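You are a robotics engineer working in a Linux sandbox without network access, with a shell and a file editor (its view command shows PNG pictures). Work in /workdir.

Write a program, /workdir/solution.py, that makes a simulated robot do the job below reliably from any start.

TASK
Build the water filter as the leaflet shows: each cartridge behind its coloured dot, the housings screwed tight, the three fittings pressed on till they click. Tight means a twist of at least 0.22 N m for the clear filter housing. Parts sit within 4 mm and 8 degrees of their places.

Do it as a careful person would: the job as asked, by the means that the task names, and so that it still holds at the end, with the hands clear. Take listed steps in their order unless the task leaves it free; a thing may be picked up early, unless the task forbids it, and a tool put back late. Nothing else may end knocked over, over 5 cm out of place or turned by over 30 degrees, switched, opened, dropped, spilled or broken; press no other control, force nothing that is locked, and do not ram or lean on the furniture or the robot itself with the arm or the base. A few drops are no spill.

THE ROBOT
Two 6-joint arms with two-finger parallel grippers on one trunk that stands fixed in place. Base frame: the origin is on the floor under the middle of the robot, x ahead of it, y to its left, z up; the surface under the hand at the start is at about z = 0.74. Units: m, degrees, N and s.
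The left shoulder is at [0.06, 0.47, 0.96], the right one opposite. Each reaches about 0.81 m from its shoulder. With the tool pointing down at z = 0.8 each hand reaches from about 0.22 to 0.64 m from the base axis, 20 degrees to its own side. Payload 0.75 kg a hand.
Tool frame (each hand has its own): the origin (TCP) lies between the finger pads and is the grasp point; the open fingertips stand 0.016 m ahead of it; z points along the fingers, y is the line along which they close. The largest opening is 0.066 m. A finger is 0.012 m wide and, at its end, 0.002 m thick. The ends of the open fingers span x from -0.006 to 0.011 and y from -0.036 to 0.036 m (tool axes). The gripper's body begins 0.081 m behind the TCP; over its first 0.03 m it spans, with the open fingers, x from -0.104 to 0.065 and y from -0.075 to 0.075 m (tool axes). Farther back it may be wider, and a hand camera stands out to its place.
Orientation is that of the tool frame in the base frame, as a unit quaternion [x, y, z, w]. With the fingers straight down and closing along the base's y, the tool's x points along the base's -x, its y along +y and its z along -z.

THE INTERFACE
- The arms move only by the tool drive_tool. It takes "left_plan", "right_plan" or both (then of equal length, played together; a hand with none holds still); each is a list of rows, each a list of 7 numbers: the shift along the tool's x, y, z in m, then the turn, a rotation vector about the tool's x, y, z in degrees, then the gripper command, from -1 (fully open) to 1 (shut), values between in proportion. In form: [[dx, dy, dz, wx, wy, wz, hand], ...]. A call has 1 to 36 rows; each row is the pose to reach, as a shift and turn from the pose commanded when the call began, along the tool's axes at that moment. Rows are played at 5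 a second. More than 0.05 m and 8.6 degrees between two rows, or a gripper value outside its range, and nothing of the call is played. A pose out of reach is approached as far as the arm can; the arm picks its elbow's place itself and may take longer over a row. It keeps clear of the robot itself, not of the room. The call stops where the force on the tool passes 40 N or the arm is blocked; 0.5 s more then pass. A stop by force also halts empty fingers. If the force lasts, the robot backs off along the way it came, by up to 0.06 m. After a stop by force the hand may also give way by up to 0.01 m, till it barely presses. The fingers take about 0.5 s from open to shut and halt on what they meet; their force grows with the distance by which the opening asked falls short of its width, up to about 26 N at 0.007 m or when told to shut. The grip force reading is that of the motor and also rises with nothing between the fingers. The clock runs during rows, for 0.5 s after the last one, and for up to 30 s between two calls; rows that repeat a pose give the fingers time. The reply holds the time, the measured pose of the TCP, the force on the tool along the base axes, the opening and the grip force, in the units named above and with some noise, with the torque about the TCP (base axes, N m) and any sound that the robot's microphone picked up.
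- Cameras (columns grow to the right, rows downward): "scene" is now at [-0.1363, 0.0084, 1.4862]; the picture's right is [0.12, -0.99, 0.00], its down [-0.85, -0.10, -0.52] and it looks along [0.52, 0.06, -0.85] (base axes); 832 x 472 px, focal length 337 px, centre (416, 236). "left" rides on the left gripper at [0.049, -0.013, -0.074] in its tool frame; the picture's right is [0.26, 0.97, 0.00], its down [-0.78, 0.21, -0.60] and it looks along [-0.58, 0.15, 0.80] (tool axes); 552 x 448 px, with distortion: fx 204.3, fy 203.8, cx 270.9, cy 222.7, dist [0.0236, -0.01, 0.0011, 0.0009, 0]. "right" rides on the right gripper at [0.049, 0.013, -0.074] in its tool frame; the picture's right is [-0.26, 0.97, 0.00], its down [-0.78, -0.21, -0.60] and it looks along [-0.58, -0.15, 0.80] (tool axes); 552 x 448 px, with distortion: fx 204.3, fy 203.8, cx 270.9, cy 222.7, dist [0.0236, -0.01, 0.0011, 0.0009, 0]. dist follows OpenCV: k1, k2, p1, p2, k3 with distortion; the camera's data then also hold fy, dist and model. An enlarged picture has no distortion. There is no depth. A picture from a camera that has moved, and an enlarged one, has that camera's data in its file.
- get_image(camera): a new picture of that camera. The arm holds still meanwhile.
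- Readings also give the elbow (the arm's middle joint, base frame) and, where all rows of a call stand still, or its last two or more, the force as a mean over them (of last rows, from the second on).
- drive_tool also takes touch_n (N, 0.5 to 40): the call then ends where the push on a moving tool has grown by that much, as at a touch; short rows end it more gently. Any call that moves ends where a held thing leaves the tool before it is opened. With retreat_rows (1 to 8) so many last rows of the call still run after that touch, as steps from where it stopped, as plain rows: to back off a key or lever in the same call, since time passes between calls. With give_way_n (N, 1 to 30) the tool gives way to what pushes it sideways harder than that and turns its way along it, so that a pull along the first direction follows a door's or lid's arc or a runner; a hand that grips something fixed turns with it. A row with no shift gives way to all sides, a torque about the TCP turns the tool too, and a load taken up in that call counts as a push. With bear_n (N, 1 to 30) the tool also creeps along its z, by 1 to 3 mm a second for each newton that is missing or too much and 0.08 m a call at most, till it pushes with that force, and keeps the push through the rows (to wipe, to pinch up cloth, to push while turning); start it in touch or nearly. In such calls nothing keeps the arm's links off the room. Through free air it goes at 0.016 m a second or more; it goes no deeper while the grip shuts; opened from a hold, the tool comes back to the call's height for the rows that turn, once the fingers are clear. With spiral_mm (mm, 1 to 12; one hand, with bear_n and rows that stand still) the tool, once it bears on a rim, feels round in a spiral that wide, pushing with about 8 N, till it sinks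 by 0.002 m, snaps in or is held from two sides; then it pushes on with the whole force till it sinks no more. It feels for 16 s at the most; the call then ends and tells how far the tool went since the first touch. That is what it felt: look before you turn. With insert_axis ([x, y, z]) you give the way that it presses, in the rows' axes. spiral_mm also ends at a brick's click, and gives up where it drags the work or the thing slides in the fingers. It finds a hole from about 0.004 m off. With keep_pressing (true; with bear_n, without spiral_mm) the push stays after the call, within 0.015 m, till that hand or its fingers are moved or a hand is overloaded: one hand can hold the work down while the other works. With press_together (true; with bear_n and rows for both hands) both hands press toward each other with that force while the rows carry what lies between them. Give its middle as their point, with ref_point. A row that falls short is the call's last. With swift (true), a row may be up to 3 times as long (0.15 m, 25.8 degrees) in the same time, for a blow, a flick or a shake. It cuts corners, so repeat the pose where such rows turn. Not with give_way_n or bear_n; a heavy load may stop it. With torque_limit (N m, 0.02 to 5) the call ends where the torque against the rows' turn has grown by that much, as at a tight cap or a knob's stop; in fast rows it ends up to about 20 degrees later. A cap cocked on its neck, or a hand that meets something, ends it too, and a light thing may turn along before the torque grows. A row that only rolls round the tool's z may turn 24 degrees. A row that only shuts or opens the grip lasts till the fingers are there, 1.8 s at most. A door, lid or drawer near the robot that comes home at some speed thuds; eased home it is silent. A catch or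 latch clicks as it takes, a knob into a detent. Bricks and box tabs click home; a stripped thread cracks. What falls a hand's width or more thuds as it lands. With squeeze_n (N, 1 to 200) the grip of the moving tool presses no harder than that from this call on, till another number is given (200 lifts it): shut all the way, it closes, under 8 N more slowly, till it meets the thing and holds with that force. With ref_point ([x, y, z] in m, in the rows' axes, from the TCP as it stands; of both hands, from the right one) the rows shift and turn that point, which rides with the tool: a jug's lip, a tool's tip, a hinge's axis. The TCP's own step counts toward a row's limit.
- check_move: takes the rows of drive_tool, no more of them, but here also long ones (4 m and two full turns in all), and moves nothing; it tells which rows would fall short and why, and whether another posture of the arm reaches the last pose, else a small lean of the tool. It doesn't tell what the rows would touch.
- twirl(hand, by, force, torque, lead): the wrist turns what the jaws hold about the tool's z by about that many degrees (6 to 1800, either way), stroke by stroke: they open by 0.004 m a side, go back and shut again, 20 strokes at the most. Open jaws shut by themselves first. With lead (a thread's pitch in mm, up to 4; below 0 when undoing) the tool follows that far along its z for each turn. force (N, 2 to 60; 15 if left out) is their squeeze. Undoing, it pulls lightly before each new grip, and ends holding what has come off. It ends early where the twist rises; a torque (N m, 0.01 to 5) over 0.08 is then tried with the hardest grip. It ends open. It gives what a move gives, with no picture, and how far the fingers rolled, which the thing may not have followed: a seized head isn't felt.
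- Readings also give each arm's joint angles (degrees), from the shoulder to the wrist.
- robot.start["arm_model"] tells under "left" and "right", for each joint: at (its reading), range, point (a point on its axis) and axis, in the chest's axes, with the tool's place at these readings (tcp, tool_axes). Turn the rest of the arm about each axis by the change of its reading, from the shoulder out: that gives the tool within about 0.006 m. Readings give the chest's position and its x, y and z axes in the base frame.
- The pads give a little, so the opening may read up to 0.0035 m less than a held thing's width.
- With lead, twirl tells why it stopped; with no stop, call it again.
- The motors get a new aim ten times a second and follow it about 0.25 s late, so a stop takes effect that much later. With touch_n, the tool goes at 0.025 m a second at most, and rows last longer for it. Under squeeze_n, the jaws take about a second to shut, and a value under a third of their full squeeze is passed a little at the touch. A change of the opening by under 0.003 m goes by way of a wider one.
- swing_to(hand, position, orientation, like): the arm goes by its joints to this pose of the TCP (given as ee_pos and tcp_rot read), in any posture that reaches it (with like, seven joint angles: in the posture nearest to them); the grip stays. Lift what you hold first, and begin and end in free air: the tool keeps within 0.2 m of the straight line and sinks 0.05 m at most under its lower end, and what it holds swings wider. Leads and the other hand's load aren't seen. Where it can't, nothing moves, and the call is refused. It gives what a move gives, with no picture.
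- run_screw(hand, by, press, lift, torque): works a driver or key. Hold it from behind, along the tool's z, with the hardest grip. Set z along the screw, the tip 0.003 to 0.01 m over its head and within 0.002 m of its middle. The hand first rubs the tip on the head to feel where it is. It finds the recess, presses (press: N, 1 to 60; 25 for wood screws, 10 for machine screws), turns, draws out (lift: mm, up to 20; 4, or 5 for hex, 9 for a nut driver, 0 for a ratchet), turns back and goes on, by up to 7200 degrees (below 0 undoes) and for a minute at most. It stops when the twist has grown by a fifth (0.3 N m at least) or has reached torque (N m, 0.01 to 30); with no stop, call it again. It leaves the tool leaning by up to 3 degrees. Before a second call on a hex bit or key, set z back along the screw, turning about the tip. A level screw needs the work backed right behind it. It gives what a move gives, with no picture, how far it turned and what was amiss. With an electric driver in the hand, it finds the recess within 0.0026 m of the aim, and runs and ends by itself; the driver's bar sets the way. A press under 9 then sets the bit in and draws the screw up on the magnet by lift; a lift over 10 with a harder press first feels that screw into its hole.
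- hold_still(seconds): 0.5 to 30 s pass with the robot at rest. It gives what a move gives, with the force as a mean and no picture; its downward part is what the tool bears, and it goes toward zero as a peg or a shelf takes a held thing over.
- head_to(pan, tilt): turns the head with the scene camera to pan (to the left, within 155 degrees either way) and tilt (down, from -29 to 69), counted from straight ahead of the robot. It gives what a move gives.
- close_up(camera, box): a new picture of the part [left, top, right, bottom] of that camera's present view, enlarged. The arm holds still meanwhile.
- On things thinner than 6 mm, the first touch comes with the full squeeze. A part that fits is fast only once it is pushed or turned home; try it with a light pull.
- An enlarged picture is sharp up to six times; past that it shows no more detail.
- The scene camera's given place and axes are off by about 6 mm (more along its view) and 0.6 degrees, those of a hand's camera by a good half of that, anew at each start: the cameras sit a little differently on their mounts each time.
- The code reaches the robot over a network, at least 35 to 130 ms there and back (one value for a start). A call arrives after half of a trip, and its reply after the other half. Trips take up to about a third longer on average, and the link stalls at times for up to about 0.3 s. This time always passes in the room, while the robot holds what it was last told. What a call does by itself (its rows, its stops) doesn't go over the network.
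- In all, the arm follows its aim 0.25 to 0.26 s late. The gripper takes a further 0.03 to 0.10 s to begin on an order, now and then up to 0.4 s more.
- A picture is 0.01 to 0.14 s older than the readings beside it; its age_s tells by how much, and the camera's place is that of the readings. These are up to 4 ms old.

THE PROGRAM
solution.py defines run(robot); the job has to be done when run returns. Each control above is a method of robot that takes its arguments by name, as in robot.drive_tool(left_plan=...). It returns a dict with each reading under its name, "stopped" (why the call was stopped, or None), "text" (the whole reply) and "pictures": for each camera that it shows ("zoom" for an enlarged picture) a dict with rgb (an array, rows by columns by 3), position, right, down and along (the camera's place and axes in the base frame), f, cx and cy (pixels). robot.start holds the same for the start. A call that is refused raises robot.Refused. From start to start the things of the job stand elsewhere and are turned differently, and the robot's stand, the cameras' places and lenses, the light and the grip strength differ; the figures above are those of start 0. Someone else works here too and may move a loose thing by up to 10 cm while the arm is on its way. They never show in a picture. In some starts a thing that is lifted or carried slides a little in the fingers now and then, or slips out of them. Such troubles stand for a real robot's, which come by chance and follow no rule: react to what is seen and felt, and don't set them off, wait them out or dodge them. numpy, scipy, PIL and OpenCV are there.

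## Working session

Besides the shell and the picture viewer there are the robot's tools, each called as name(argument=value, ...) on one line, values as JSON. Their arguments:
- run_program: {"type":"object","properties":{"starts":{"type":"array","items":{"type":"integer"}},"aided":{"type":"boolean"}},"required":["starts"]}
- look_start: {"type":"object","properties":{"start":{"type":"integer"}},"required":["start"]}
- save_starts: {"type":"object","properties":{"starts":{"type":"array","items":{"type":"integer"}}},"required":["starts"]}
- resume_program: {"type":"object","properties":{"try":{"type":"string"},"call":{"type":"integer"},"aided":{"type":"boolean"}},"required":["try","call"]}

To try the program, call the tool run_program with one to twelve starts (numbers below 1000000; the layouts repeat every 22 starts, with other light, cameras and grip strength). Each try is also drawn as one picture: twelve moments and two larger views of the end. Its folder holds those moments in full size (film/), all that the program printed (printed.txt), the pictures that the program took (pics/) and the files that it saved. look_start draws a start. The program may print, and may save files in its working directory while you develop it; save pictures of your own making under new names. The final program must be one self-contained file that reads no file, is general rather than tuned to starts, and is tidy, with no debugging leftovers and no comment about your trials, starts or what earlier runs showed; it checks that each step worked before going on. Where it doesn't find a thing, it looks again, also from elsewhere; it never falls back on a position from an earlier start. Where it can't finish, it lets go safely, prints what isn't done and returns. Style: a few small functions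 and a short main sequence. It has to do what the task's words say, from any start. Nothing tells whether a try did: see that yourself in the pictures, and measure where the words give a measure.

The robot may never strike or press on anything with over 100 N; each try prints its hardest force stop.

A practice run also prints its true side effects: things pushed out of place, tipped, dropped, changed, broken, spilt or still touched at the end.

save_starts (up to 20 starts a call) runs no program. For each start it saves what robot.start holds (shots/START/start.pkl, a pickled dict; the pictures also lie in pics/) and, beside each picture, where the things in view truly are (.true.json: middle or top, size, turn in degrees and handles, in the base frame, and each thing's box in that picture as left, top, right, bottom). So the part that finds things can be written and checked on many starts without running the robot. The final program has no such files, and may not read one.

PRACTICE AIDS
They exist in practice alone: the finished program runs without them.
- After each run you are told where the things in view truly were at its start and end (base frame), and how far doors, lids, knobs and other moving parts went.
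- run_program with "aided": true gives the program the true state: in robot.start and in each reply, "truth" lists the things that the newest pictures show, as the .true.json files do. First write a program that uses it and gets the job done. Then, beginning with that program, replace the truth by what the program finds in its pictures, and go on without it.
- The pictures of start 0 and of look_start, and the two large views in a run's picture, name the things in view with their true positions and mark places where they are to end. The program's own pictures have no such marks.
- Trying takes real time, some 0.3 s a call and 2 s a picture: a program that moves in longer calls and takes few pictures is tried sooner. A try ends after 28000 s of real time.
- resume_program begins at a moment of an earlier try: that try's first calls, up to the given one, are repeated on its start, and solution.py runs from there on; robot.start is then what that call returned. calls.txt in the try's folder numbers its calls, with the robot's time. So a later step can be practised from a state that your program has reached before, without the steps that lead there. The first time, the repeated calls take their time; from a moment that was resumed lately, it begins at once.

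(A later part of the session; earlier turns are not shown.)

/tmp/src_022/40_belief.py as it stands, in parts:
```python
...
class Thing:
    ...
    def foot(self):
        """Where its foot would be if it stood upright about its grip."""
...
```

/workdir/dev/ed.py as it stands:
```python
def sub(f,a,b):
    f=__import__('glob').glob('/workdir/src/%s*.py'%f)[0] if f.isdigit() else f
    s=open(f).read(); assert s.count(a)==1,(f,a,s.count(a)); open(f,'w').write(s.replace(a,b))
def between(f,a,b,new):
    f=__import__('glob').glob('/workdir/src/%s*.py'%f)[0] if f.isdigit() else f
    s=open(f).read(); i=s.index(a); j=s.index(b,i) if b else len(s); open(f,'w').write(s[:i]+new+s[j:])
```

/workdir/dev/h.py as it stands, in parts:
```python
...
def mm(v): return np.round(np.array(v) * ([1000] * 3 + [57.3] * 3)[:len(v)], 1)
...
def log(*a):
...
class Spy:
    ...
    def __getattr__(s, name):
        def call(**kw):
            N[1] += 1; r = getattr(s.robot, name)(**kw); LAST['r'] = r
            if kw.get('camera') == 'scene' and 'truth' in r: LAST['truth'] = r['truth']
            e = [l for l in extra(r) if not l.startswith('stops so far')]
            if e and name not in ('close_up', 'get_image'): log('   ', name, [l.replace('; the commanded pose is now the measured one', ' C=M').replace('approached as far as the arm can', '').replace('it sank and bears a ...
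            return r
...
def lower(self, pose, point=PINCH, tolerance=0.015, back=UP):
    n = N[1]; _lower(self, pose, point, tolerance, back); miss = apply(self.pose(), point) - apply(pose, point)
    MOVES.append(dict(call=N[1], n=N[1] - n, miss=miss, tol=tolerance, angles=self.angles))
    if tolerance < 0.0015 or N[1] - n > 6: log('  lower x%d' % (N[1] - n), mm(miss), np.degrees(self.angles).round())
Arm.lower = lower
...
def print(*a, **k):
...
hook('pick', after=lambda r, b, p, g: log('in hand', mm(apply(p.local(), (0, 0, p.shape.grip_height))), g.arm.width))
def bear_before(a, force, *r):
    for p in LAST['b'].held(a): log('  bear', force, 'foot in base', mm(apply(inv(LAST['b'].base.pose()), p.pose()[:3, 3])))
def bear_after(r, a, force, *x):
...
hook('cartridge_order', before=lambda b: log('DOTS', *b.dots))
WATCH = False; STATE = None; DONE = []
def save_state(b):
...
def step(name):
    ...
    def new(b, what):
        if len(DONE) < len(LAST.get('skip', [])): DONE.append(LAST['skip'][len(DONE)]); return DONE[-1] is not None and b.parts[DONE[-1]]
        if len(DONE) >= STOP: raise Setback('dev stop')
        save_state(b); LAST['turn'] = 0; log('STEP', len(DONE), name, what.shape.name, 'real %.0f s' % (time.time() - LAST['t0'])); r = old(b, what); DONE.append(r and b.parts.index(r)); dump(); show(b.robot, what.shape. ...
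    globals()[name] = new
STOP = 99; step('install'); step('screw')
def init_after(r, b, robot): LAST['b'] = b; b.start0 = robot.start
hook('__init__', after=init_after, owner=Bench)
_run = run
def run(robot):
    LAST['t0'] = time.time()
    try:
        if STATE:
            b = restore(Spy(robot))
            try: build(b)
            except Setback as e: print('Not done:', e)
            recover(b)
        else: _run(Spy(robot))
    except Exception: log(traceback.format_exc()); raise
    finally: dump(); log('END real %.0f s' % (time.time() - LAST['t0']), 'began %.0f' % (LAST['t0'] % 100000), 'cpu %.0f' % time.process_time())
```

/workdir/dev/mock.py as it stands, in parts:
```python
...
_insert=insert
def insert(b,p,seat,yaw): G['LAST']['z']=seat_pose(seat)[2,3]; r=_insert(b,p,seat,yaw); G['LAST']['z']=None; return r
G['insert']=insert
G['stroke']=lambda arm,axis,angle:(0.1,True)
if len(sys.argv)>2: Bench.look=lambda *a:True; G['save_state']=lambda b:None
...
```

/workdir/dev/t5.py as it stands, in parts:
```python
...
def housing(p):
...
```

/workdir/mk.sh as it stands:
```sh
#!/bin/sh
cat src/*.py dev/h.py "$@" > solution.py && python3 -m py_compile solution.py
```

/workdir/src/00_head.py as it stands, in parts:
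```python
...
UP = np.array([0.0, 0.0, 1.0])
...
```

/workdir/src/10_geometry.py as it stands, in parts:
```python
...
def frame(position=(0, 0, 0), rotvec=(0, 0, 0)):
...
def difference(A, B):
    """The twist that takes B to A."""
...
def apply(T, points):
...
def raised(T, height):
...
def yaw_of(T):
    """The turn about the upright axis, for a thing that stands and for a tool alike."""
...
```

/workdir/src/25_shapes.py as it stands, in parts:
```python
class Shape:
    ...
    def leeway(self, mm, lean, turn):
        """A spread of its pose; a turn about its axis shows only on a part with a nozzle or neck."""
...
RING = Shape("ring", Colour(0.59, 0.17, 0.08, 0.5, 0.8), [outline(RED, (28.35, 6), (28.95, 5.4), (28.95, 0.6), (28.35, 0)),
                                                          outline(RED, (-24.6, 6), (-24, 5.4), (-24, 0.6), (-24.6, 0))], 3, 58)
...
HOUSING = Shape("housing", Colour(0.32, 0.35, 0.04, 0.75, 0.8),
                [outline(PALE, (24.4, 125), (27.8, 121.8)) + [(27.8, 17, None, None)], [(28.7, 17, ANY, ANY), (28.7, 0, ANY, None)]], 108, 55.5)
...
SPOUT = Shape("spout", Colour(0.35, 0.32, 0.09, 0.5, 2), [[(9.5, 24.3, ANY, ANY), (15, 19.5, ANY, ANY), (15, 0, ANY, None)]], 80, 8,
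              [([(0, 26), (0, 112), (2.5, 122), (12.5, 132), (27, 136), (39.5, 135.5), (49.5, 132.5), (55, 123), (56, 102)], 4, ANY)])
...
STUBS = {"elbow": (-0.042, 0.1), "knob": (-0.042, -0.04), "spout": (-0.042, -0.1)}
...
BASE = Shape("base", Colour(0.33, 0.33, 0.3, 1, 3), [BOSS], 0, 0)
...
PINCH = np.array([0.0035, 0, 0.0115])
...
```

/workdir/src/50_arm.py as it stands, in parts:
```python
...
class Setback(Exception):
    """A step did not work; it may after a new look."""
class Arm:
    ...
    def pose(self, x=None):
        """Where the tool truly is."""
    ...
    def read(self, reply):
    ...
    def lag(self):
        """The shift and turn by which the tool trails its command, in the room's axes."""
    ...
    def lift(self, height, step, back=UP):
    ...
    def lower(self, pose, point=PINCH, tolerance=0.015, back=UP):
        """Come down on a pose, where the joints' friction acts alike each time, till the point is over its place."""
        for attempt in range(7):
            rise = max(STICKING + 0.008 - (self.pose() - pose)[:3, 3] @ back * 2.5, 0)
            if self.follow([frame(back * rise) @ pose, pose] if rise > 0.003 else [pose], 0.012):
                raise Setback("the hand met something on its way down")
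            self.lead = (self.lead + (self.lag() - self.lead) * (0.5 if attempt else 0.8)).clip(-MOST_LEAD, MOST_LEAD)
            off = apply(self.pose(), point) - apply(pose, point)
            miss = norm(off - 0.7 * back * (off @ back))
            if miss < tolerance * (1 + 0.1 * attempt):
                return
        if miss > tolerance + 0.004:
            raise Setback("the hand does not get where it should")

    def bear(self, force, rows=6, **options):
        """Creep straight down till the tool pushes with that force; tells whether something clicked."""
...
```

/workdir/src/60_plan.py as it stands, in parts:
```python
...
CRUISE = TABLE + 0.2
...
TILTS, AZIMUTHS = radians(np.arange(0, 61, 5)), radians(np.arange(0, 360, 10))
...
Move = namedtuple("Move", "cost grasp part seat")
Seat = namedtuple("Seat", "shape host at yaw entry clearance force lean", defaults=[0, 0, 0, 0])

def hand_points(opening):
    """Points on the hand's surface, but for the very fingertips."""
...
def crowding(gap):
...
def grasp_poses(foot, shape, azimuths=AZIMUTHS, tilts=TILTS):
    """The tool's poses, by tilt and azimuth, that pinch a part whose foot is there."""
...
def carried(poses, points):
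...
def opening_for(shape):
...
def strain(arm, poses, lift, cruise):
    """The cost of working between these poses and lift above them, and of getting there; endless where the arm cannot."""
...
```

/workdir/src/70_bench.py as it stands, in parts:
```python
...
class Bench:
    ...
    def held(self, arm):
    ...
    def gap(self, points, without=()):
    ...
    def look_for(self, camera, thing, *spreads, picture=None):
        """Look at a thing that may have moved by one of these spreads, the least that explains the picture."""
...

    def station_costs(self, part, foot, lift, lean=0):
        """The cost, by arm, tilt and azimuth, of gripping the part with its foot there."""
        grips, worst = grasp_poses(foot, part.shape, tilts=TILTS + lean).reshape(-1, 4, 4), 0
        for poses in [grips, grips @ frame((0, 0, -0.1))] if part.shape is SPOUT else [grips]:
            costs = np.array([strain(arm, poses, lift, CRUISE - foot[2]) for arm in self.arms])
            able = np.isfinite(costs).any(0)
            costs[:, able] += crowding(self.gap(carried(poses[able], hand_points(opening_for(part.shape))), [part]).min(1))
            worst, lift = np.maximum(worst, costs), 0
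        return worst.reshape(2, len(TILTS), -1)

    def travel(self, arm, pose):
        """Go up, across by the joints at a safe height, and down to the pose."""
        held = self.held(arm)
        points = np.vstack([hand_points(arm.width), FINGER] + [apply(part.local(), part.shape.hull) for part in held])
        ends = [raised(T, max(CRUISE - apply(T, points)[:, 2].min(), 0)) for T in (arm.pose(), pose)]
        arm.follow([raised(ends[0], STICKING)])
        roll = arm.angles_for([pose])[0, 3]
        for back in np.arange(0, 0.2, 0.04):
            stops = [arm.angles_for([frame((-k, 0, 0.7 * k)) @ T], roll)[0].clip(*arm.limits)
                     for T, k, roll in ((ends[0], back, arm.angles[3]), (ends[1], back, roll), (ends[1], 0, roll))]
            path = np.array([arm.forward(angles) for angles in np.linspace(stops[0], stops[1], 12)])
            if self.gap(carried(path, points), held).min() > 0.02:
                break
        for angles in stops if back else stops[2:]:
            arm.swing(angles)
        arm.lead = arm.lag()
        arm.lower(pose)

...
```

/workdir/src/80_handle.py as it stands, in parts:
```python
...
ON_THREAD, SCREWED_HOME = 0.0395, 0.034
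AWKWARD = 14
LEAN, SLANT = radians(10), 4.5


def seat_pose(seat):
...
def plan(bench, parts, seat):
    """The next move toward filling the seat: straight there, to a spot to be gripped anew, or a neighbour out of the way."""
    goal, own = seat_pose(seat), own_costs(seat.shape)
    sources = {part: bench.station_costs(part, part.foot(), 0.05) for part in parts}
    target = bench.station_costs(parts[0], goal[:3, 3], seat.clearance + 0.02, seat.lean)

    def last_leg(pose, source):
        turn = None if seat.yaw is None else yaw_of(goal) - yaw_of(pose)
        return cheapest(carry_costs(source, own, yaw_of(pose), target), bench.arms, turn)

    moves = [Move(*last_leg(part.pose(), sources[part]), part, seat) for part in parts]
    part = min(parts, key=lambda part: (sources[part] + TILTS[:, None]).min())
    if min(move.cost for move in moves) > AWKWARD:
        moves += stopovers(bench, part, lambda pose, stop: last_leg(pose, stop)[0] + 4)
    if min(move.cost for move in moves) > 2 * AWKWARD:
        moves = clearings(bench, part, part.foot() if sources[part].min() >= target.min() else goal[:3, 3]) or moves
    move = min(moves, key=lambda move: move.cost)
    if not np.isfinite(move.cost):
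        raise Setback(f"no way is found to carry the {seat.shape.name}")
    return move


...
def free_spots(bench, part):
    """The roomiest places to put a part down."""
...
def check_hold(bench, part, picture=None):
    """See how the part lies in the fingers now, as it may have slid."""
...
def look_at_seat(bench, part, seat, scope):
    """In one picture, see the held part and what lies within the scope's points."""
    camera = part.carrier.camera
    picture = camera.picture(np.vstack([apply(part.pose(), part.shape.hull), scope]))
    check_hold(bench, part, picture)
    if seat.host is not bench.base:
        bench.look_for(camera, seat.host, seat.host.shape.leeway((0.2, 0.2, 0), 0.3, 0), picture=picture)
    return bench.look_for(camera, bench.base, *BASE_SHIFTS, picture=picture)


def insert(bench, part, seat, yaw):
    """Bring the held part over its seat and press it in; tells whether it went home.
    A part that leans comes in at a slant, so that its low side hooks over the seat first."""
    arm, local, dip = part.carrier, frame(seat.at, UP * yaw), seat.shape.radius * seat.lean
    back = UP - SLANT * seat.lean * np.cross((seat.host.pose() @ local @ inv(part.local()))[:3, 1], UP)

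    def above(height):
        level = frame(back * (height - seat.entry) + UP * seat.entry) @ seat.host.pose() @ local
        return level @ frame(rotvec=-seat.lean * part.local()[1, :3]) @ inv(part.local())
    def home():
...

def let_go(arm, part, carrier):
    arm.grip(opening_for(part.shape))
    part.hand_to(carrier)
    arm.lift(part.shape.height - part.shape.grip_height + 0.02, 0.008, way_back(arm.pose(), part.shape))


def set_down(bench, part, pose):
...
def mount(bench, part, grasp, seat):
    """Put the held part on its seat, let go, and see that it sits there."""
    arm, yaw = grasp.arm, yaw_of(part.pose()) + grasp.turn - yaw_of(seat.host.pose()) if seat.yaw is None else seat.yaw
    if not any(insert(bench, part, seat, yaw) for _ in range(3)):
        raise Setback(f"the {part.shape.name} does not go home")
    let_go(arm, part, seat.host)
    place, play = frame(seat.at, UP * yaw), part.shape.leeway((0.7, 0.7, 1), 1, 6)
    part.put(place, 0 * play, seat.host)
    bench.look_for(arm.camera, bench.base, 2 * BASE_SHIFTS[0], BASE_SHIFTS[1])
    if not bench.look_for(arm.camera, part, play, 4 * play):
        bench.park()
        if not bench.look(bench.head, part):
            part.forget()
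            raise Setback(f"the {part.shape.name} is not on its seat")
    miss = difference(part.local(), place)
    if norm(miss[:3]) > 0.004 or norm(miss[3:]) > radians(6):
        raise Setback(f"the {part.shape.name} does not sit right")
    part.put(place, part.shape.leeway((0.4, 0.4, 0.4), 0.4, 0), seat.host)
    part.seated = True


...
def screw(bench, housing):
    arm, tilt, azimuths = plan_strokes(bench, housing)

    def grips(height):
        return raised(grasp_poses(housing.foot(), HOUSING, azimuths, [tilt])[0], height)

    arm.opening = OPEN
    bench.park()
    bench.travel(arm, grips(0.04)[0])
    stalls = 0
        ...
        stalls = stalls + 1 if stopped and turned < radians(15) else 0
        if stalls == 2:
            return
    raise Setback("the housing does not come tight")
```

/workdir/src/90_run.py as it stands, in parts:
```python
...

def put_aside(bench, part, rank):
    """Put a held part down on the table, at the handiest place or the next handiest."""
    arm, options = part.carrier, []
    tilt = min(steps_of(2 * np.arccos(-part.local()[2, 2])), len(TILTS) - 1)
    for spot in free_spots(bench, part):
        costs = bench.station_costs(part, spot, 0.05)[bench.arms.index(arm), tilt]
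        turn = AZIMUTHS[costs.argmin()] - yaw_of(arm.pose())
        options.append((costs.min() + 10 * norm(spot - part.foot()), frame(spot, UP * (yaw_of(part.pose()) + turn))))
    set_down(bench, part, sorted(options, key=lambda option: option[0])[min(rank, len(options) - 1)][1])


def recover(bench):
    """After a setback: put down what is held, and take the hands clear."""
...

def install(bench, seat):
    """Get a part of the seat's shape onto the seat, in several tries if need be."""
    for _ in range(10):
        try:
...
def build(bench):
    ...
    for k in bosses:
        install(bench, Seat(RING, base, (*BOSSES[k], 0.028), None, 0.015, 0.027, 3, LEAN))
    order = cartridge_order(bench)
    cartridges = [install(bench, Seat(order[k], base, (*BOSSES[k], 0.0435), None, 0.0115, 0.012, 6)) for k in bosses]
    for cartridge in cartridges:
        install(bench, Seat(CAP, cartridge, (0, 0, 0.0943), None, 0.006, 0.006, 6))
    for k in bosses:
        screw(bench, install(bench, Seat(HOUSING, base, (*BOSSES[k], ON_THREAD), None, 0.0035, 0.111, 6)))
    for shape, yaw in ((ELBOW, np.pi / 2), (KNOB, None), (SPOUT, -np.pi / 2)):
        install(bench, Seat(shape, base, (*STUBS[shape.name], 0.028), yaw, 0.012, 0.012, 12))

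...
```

```bash
cd /workdir; cat > /tmp/e.py <<'E'
exec(open('dev/ed.py').read())
sub('60','Seat = namedtuple("Seat", "shape host at yaw entry clearance force lean", defaults=[0, 0, 0, 0])','Seat = namedtuple("Seat", "shape host at yaw entry clearance", defaults=[0, 0])')
sub('50','for attempt in range(7):','for attempt in range(12):')
sub('50','(self.lag() - self.lead) * (0.5 if attempt else 0.8))','(self.lag() - self.lead) / (attempt + 1.2))')
sub('50','tolerance * (1 + 0.1 * attempt):','tolerance * (1 + 0.05 * attempt):')
between('70','    def station_costs(','    def travel(','''    def tool_costs(self, arm, part, poses, lift):
        """The cost of each of these poses of the tool at a part, with room to rise by lift."""
        costs = strain(arm, poses, lift, CRUISE + part.shape.grip_height - apply(poses[0], PINCH)[2])
        able = np.isfinite(costs)
        costs[able] += crowding(self.gap(carried(poses[able], hand_points(opening_for(part.shape))), [part]).min(1))
        return costs

    def station_costs(self, part, foot, lift):
        """The cost, by arm, tilt and azimuth, of gripping the part with its foot there."""
        grips = grasp_poses(foot, part.shape).reshape(-1, 4, 4)
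        stages = [(grips, lift)] + [(grips @ frame((0, 0, -0.1)), 0)] * (part.shape is SPOUT)
        return np.reshape([np.max([self.tool_costs(arm, part, *stage) for stage in stages], 0) for arm in self.arms], (2, len(TILTS), -1))

''')
sub('80','LEAN, SLANT = radians(10), 4.5\n','MOST_SLIDE = radians(12)\n')
sub('80','seat.clearance + 0.02, seat.lean)','seat.clearance + 0.02)')
sub('80','''    check_hold(bench, part, picture)
    if seat.host''','''    check_hold(bench, part, picture)
    if norm(difference(part.local(), part.anchor)[3:]) > MOST_SLIDE:
        raise Setback(f"the {part.shape.name} has turned in the fingers")
    if seat.host''')
between('80','def insert(','def let_go(','''def press_in(arm, seat, short):
    """Press the held part in, as gently as it needs; short() tells how far it has to go."""
    if seat.shape.name in STUBS:
        return arm.bear(12, spiral_mm=4) or short() < HOME and arm.bear(24)
    arm.bear(1 if seat.shape is RING else 3)
    if seat.shape is RING and HOME < short() < seat.entry - 0.005:
        arm.bear(3)
    if seat.shape is not RING and short() > HOME:
        arm.bear(6, spiral_mm=4)
    return short() < HOME


def insert(bench, part, seat, yaw, aside):
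    """Bring the held part over its seat, or a little aside, and press it in; tells whether it went home."""
    arm, local = part.carrier, frame(seat.at, UP * yaw)

    def above(height):
        return frame(UP * height + aside) @ seat.host.pose() @ local @ inv(part.local())

    bench.travel(arm, above(seat.clearance + 0.022))
    if not look_at_seat(bench, part, seat, apply(bench.base.pose(), BASE.hull)):
        raise Setback("the filter base is not where it was")
    if seat.clearance > 0.1:
        arm.lower(above(seat.clearance + 0.006), part.local()[:3, 3], 0.002)
        arm.lower(above(seat.clearance - 0.03))
    arm.lower(above(seat.entry + 0.009), part.local()[:3, 3])
    look_at_seat(bench, part, seat, apply(seat.host.pose() @ local, part.shape.hull))
    arm.lower(above(seat.entry + 0.0035), part.local()[:3, 3], 0.0006 if seat.shape is RING else 0.001)
    return press_in(arm, seat, lambda: abs(part.pose() - seat.host.pose() @ local)[2, 3])


''')
sub('80','AWKWARD = 14\n','AWKWARD = 14\nHOME = 0.0035\nASIDE = [np.array([np.cos(2.4 * k), np.sin(2.4 * k), 0]) * 0.0009 * (k > 1) for k in range(8)]\n')
sub('80','if not any(insert(bench, part, seat, yaw) for _ in range(3)):','if not any(insert(bench, part, seat, yaw, aside) for aside in ASIDE[:8 if seat.shape is RING else 3]):')
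between('90','def put_aside(','def recover(','''def put_aside(bench, part, rank):
    """Put a held part down on the table, at the handiest place or the next handiest."""
    places = np.array([frame(spot, UP * yaw) for spot in free_spots(bench, part) for yaw in AZIMUTHS])
    costs = bench.tool_costs(part.carrier, part, places @ inv(part.local()), 0.05) + 10 * norm(places[:, :3, 3] - part.foot(), axis=1)
    costs += [crowding(bench.gap(apply(raised(place, 0.02), part.shape.hull), [part]).min()) for place in places]
    set_down(bench, part, places[np.argsort(costs)[5 * rank]])


''')
sub('90',', 0.015, 0.027, 3, LEAN)',', 0.015, 0.027)')
sub('90','0.0115, 0.012, 6)','0.0115, 0.012)')
sub('90','0.006, 0.006, 6)','0.006, 0.006)')
sub('90','0.0035, 0.111, 6)','0.0035, 0.111)')
sub('90','0.012, 0.012, 12)','0.012, 0.012)')
sub('80','''        if stalls == 2:
            return
''','''        if stalls == 2:
            bench.look_for(arm.camera, housing, HOUSING.leeway((0, 0, 2), 0, 0))
            if housing.local()[2, 3] < SCREWED_HOME + 0.0025:
                return
''')
E
python3 /tmp/e.py; grep -n "STEP\|stroke" runs/022_start7/log.txt | sed -n 10,40p | cut -c1-200; grep -c stroke runs/022_start7/log.txt
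```

```text
281:#470 STEP 9 install housing real 1377 s
300:#508 STEP 10 screw housing real 1506 s
303:#520   stroke 100 sum 100 False [(0.436, 0.007, 0.767, -87.0, 0), (0.458, 0.008, 0.842, 20.0, 0)]
305:#529   stroke 100 sum 200 False [(0.437, 0.007, 0.767, -87.0, 0), (0.459, 0.008, 0.841, -81.0, 0)]
307:#537   stroke 100 sum 300 False [(0.437, 0.007, 0.767, -87.0, 0), (0.459, 0.008, 0.841, 179.0, 0)]
309:#544   stroke 100 sum 400 False [(0.437, 0.008, 0.767, -87.0, 0), (0.459, 0.009, 0.84, 77.0, 0)]
311:#551   stroke 100 sum 500 False [(0.437, 0.008, 0.767, -87.0, 0), (0.459, 0.009, 0.84, -23.0, 0)]
313:#558   stroke 101 sum 601 False [(0.437, 0.008, 0.767, -87.0, 0), (0.459, 0.009, 0.839, -124.0, 0)]
315:#566   stroke 100 sum 701 False [(0.437, 0.008, 0.767, -87.0, 0), (0.459, 0.009, 0.839, 135.0, 0)]
317:#573   stroke 100 sum 802 False [(0.437, 0.008, 0.767, -87.0, 0), (0.459, 0.009, 0.838, 34.0, 0)]
319:#580   stroke 99 sum 901 False [(0.437, 0.008, 0.767, -87.0, 0), (0.459, 0.009, 0.837, -66.0, 0)]
321:#587   stroke 100 sum 1001 False [(0.437, 0.008, 0.767, -87.0, 0), (0.459, 0.009, 0.837, -167.0, 0)]
324:#594   stroke 73 sum 1074 True [(0.437, 0.008, 0.767, -87.0, 0), (0.459, 0.009, 0.836, 118.0, 0)]
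327:#602   stroke 8 sum 1083 True [(0.437, 0.008, 0.767, -87.0, 0), (0.459, 0.009, 0.836, 118.0, 0)]
330:#609   stroke 6 sum 1088 True [(0.437, 0.008, 0.767, -87.0, 0), (0.459, 0.009, 0.836, 117.0, 0)]
332:#611 STEP 11 install housing real 1880 s
351:#648 STEP 12 screw housing real 1989 s
354:#660   stroke 99 sum 99 False [(0.437, 0.008, 0.767, -87.0, 0), (0.455, 0.092, 0.842, -73.0, 0)]
356:#667   stroke 99 sum 199 False [(0.437, 0.008, 0.767, -87.0, 0), (0.455, 0.092, 0.841, -173.0, 0)]
358:#675   stroke 100 sum 298 False [(0.437, 0.008, 0.767, -87.0, 0), (0.455, 0.092, 0.841, 88.0, 0)]
360:#682   stroke 99 sum 398 False [(0.437, 0.008, 0.767, -87.0, 0), (0.455, 0.092, 0.84, -12.0, 0)]
362:#689   stroke 99 sum 497 False [(0.437, 0.008, 0.767, -87.0, 0), (0.455, 0.092, 0.84, -111.0, 0)]
364:#697   stroke 99 sum 596 False [(0.437, 0.008, 0.767, -87.0, 0), (0.455, 0.092, 0.839, 149.0, 0)]
366:#704   stroke 99 sum 695 False [(0.437, 0.008, 0.767, -87.0, 0), (0.455, 0.092, 0.839, 50.0, 0)]
368:#711   stroke 99 sum 794 False [(0.437, 0.008, 0.767, -87.0, 0), (0.455, 0.092, 0.838, -49.0, 0)]
370:#718   stroke 99 sum 894 False [(0.437, 0.008, 0.767, -87.0, 0), (0.455, 0.092, 0.837, -150.0, 0)]
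372:#725   stroke 99 sum 993 False [(0.437, 0.008, 0.767, -87.0, 0), (0.455, 0.092, 0.837, 111.0, 0)]
375:#732   stroke 90 sum 1083 True [(0.437, 0.008, 0.767, -87.0, 0), (0.455, 0.092, 0.836, 20.0, 0)]
378:#740   stroke 2 sum 1085 True [(0.437, 0.008, 0.767, -87.0, 0), (0.455, 0.092, 0.836, 17.0, 0)]
381:#747   stroke 2 sum 1087 True [(0.437, 0.008, 0.767, -87.0, 0), (0.455, 0.092, 0.836, 15.0, 0)]
383:#749 STEP 13 install housing real 2353 s
39
```

```bash
cd /workdir; cat > /tmp/e.py <<'E'
exec(open('dev/ed.py').read())
sub('90','for _ in range(10):','for _ in range(TRIES):')
sub('90','def put_aside(','TRIES = 10\n\n\ndef put_aside(')
H='dev/h.py'
sub(H,"            N[1] += 1; r = getattr","            if N[1] > CAP_CALLS: raise KeyboardInterrupt\n            N[1] += 1; r = getattr")
sub(H,"WATCH = False;","CAP_CALLS = 1350; TRIES = 5; WATCH = False;")
sub(H,"    except Exception: log(traceback","    except KeyboardInterrupt: log('PRINT call cap')\n    except Exception: log(traceback")
sub(H,"""real %.0f s' % (time.time() - LAST['t0'])); r = old(b, what); DONE""","""real %.0f s' % (time.time() - LAST['t0']))
        try: r = old(b, what)
        except Setback as e:
            if what.shape.name.endswith(('cartridge', 'housing')) and name == 'install': raise
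            print('DEV SKIP', e); recover(b); r = None
        DONE""")
sub(H,"def bear_before(a, force, *r):\n    for p in LAST['b'].held(a): log('  bear', force, 'foot in base', mm(apply(inv(LAST['b'].base.pose()), p.pose()[:3, 3])))",
"def bear_before(a, force, *r):\n    for p in LAST['b'].held(a): log('  bear', force, 'foot in base', mm(apply(inv(LAST['b'].base.pose()), p.pose()[:3, 3])), 'tool yaw %.0f' % np.degrees(yaw_of(inv(LAST['b'].base.pose()) @ a.pose())), 'slid', mm(difference(p.local(), p.anchor)))")
sub(H,"if tolerance < 0.0015 or N[1] - n > 6:","if N[1] - n > 8:")
E
python3 /tmp/e.py; ./mk.sh dev/none.py; cat dev/mocks.sh; dev/mocks.sh 0 9 2>&1 | cut -c1-400
```

```text
#!/bin/bash
# dev/mocks.sh starts... : planner summary on the mock
printf '%s\n' "$@" | xargs -P2 -I{} sh -c 'OMP_NUM_THREADS=1 python3 dev/mock.py {} fast > /tmp/mock{}.out 2>&1'
for s in "$@"; do echo "$s: $(grep -E 'PLAN|PRINT|Error' /tmp/mock$s/log.txt | sed -E 's/^#[0-9]+ //; s/PLAN (....)[a-z ]* direct (.)[a-z]* \[ *([0-9]+)\. +([0-9]+)\..* of ([0-9]+).*/\1:\2\3,\4=\5/; s/PLAN (....)[a-z ]* RELAY.*\] (l|r)(eft|ight) .* of ([0-9]+).*/\1>\2\4/' | tr '\n' ' ')"; done
0: ring:l15,300=4 TypeError: insert() takes 4 positional arguments but 5 were given 
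9: ring:r30,120=6 TypeError: insert() takes 4 positional arguments but 5 were given 
```

```bash
cd /workdir; sed -i 's/def insert(b,p,seat,yaw):/def insert(b,p,seat,yaw,aside):/; s/_insert(b,p,seat,yaw)/_insert(b,p,seat,yaw,aside)/' dev/mock.py; dev/mocks.sh 0 9 2>&1 | cut -c1-500
cat > /tmp/x.py <<'E'
_ins=insert; CNT=[0]
def insert(b,p,seat,yaw,aside):
    CNT[0]+=1
    if CNT[0] in (1,6,13,20): raise Setback('test')
    return _ins(b,p,seat,yaw,aside)
E
./mk.sh /tmp/x.py; dev/mocks.sh 0 9 2>&1 | cut -c1-700; grep -A3 "setback: test" /tmp/mock0/log.txt | cut -c1-200; ./mk.sh dev/none.py
```

```text
0: ring:l15,300=4 ring:l0,320=4 ring:l40,60=8 blac:l20,60=2 whit:l15,310=1 gree:l30,280=4 end :l20,20=5 end :l5,330=3 end :l30,260=7 hous:l25,300=2 PRINT DEV SKIP the housing does not come tight hous:l60,320=12 PRINT DEV SKIP the housing does not come tight hous:r35,90=3 PRINT DEV SKIP the housing does not come tight elbo>l12 elbo:l55,260=8 knob:r35,140=5 spou:l40,310=5 PRINT The water filter is built. 
9: ring:r30,120=6 ring:l30,40=7 ring>l14 ring:r25,60=6 blac:l50,50=5 whit:l30,20=3 gree>l7 gree:r20,60=2 end :r30,120=6 end :l30,40=6 end :r25,50=5 hous:r40,80=4 PRINT DEV SKIP the housing does not come tight hous>r8 hous:l40,250=4 PRINT DEV SKIP the housing does not come tight hous:r25,30=2 PRINT DEV SKIP the housing does not come tight elbo>r14 elbo:l50,0=9 knob:r40,280=4 spou:r45,350=5 PRINT The water filter is built. 
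0: ring:l15,300=4 PRINT setback: test ring:l15,40=4 ring:l0,320=4 ring:l40,60=8 blac:l20,60=2 whit:l15,310=1 PRINT setback: test whit:l5,300=1 gree:l30,280=4 end :l20,20=5 end :l5,330=3 end :l30,260=7 hous:l25,300=2 PRINT DEV SKIP the housing does not come tight hous:l60,320=12 PRINT setback: test hous:l20,300=2 PRINT DEV SKIP the housing does not come tight hous:r35,90=3 PRINT DEV SKIP the housing does not come tight elbo>l12 elbo:l55,260=8 knob:r35,140=5 spou:l40,310=5 PRINT The water filter is built. 
9: ring:r30,120=6 PRINT setback: test ring:r30,0=6 ring:l30,40=7 ring>l14 ring:r25,60=6 blac:l50,50=5 whit:l30,20=3 PRINT setback: test whit:l30,20=3 gree>l7 gree:r20,60=2 end :r30,120=6 end :l30,40=6 end :r25,50=5 hous:r40,80=4 PRINT DEV SKIP the housing does not come tight hous>r8 hous:l40,250=4 PRINT setback: test hous:l40,250=4 PRINT DEV SKIP the housing does not come tight hous:r25,30=2 PRINT DEV SKIP the housing does not come tight elbo>r14 elbo:l50,0=9 knob:r40,280=4 spou:r45,350=5 PRINT The water filter is built. 
#47 PRINT setback: test
#48     drive_tool ['']
#49     swing_to ['']
#50     drive_tool ['']
--
#171 PRINT setback: test
#172     drive_tool ['']
#173     swing_to ['']
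#174     drive_tool ['']
--
#477 PRINT setback: test
#478     drive_tool ['']
#479     swing_to ['']
#480     drive_tool ['']
```

```bash
cd /workdir; sed -i "s/(0.1,True)/(10,True) if G['LAST'].update(k=G['LAST'].get('k',0)+1) or G['LAST']['k']%3==1 else (0.1,True)/; s/G\['stroke'\]=lambda arm,axis,angle:(10,True) if/G['stroke']=lambda arm,axis,angle:(20,True) if/" dev/mock.py; rm -rf /tmp/src_024; cp -r src /tmp/src_024
```

```text
(no output)
```

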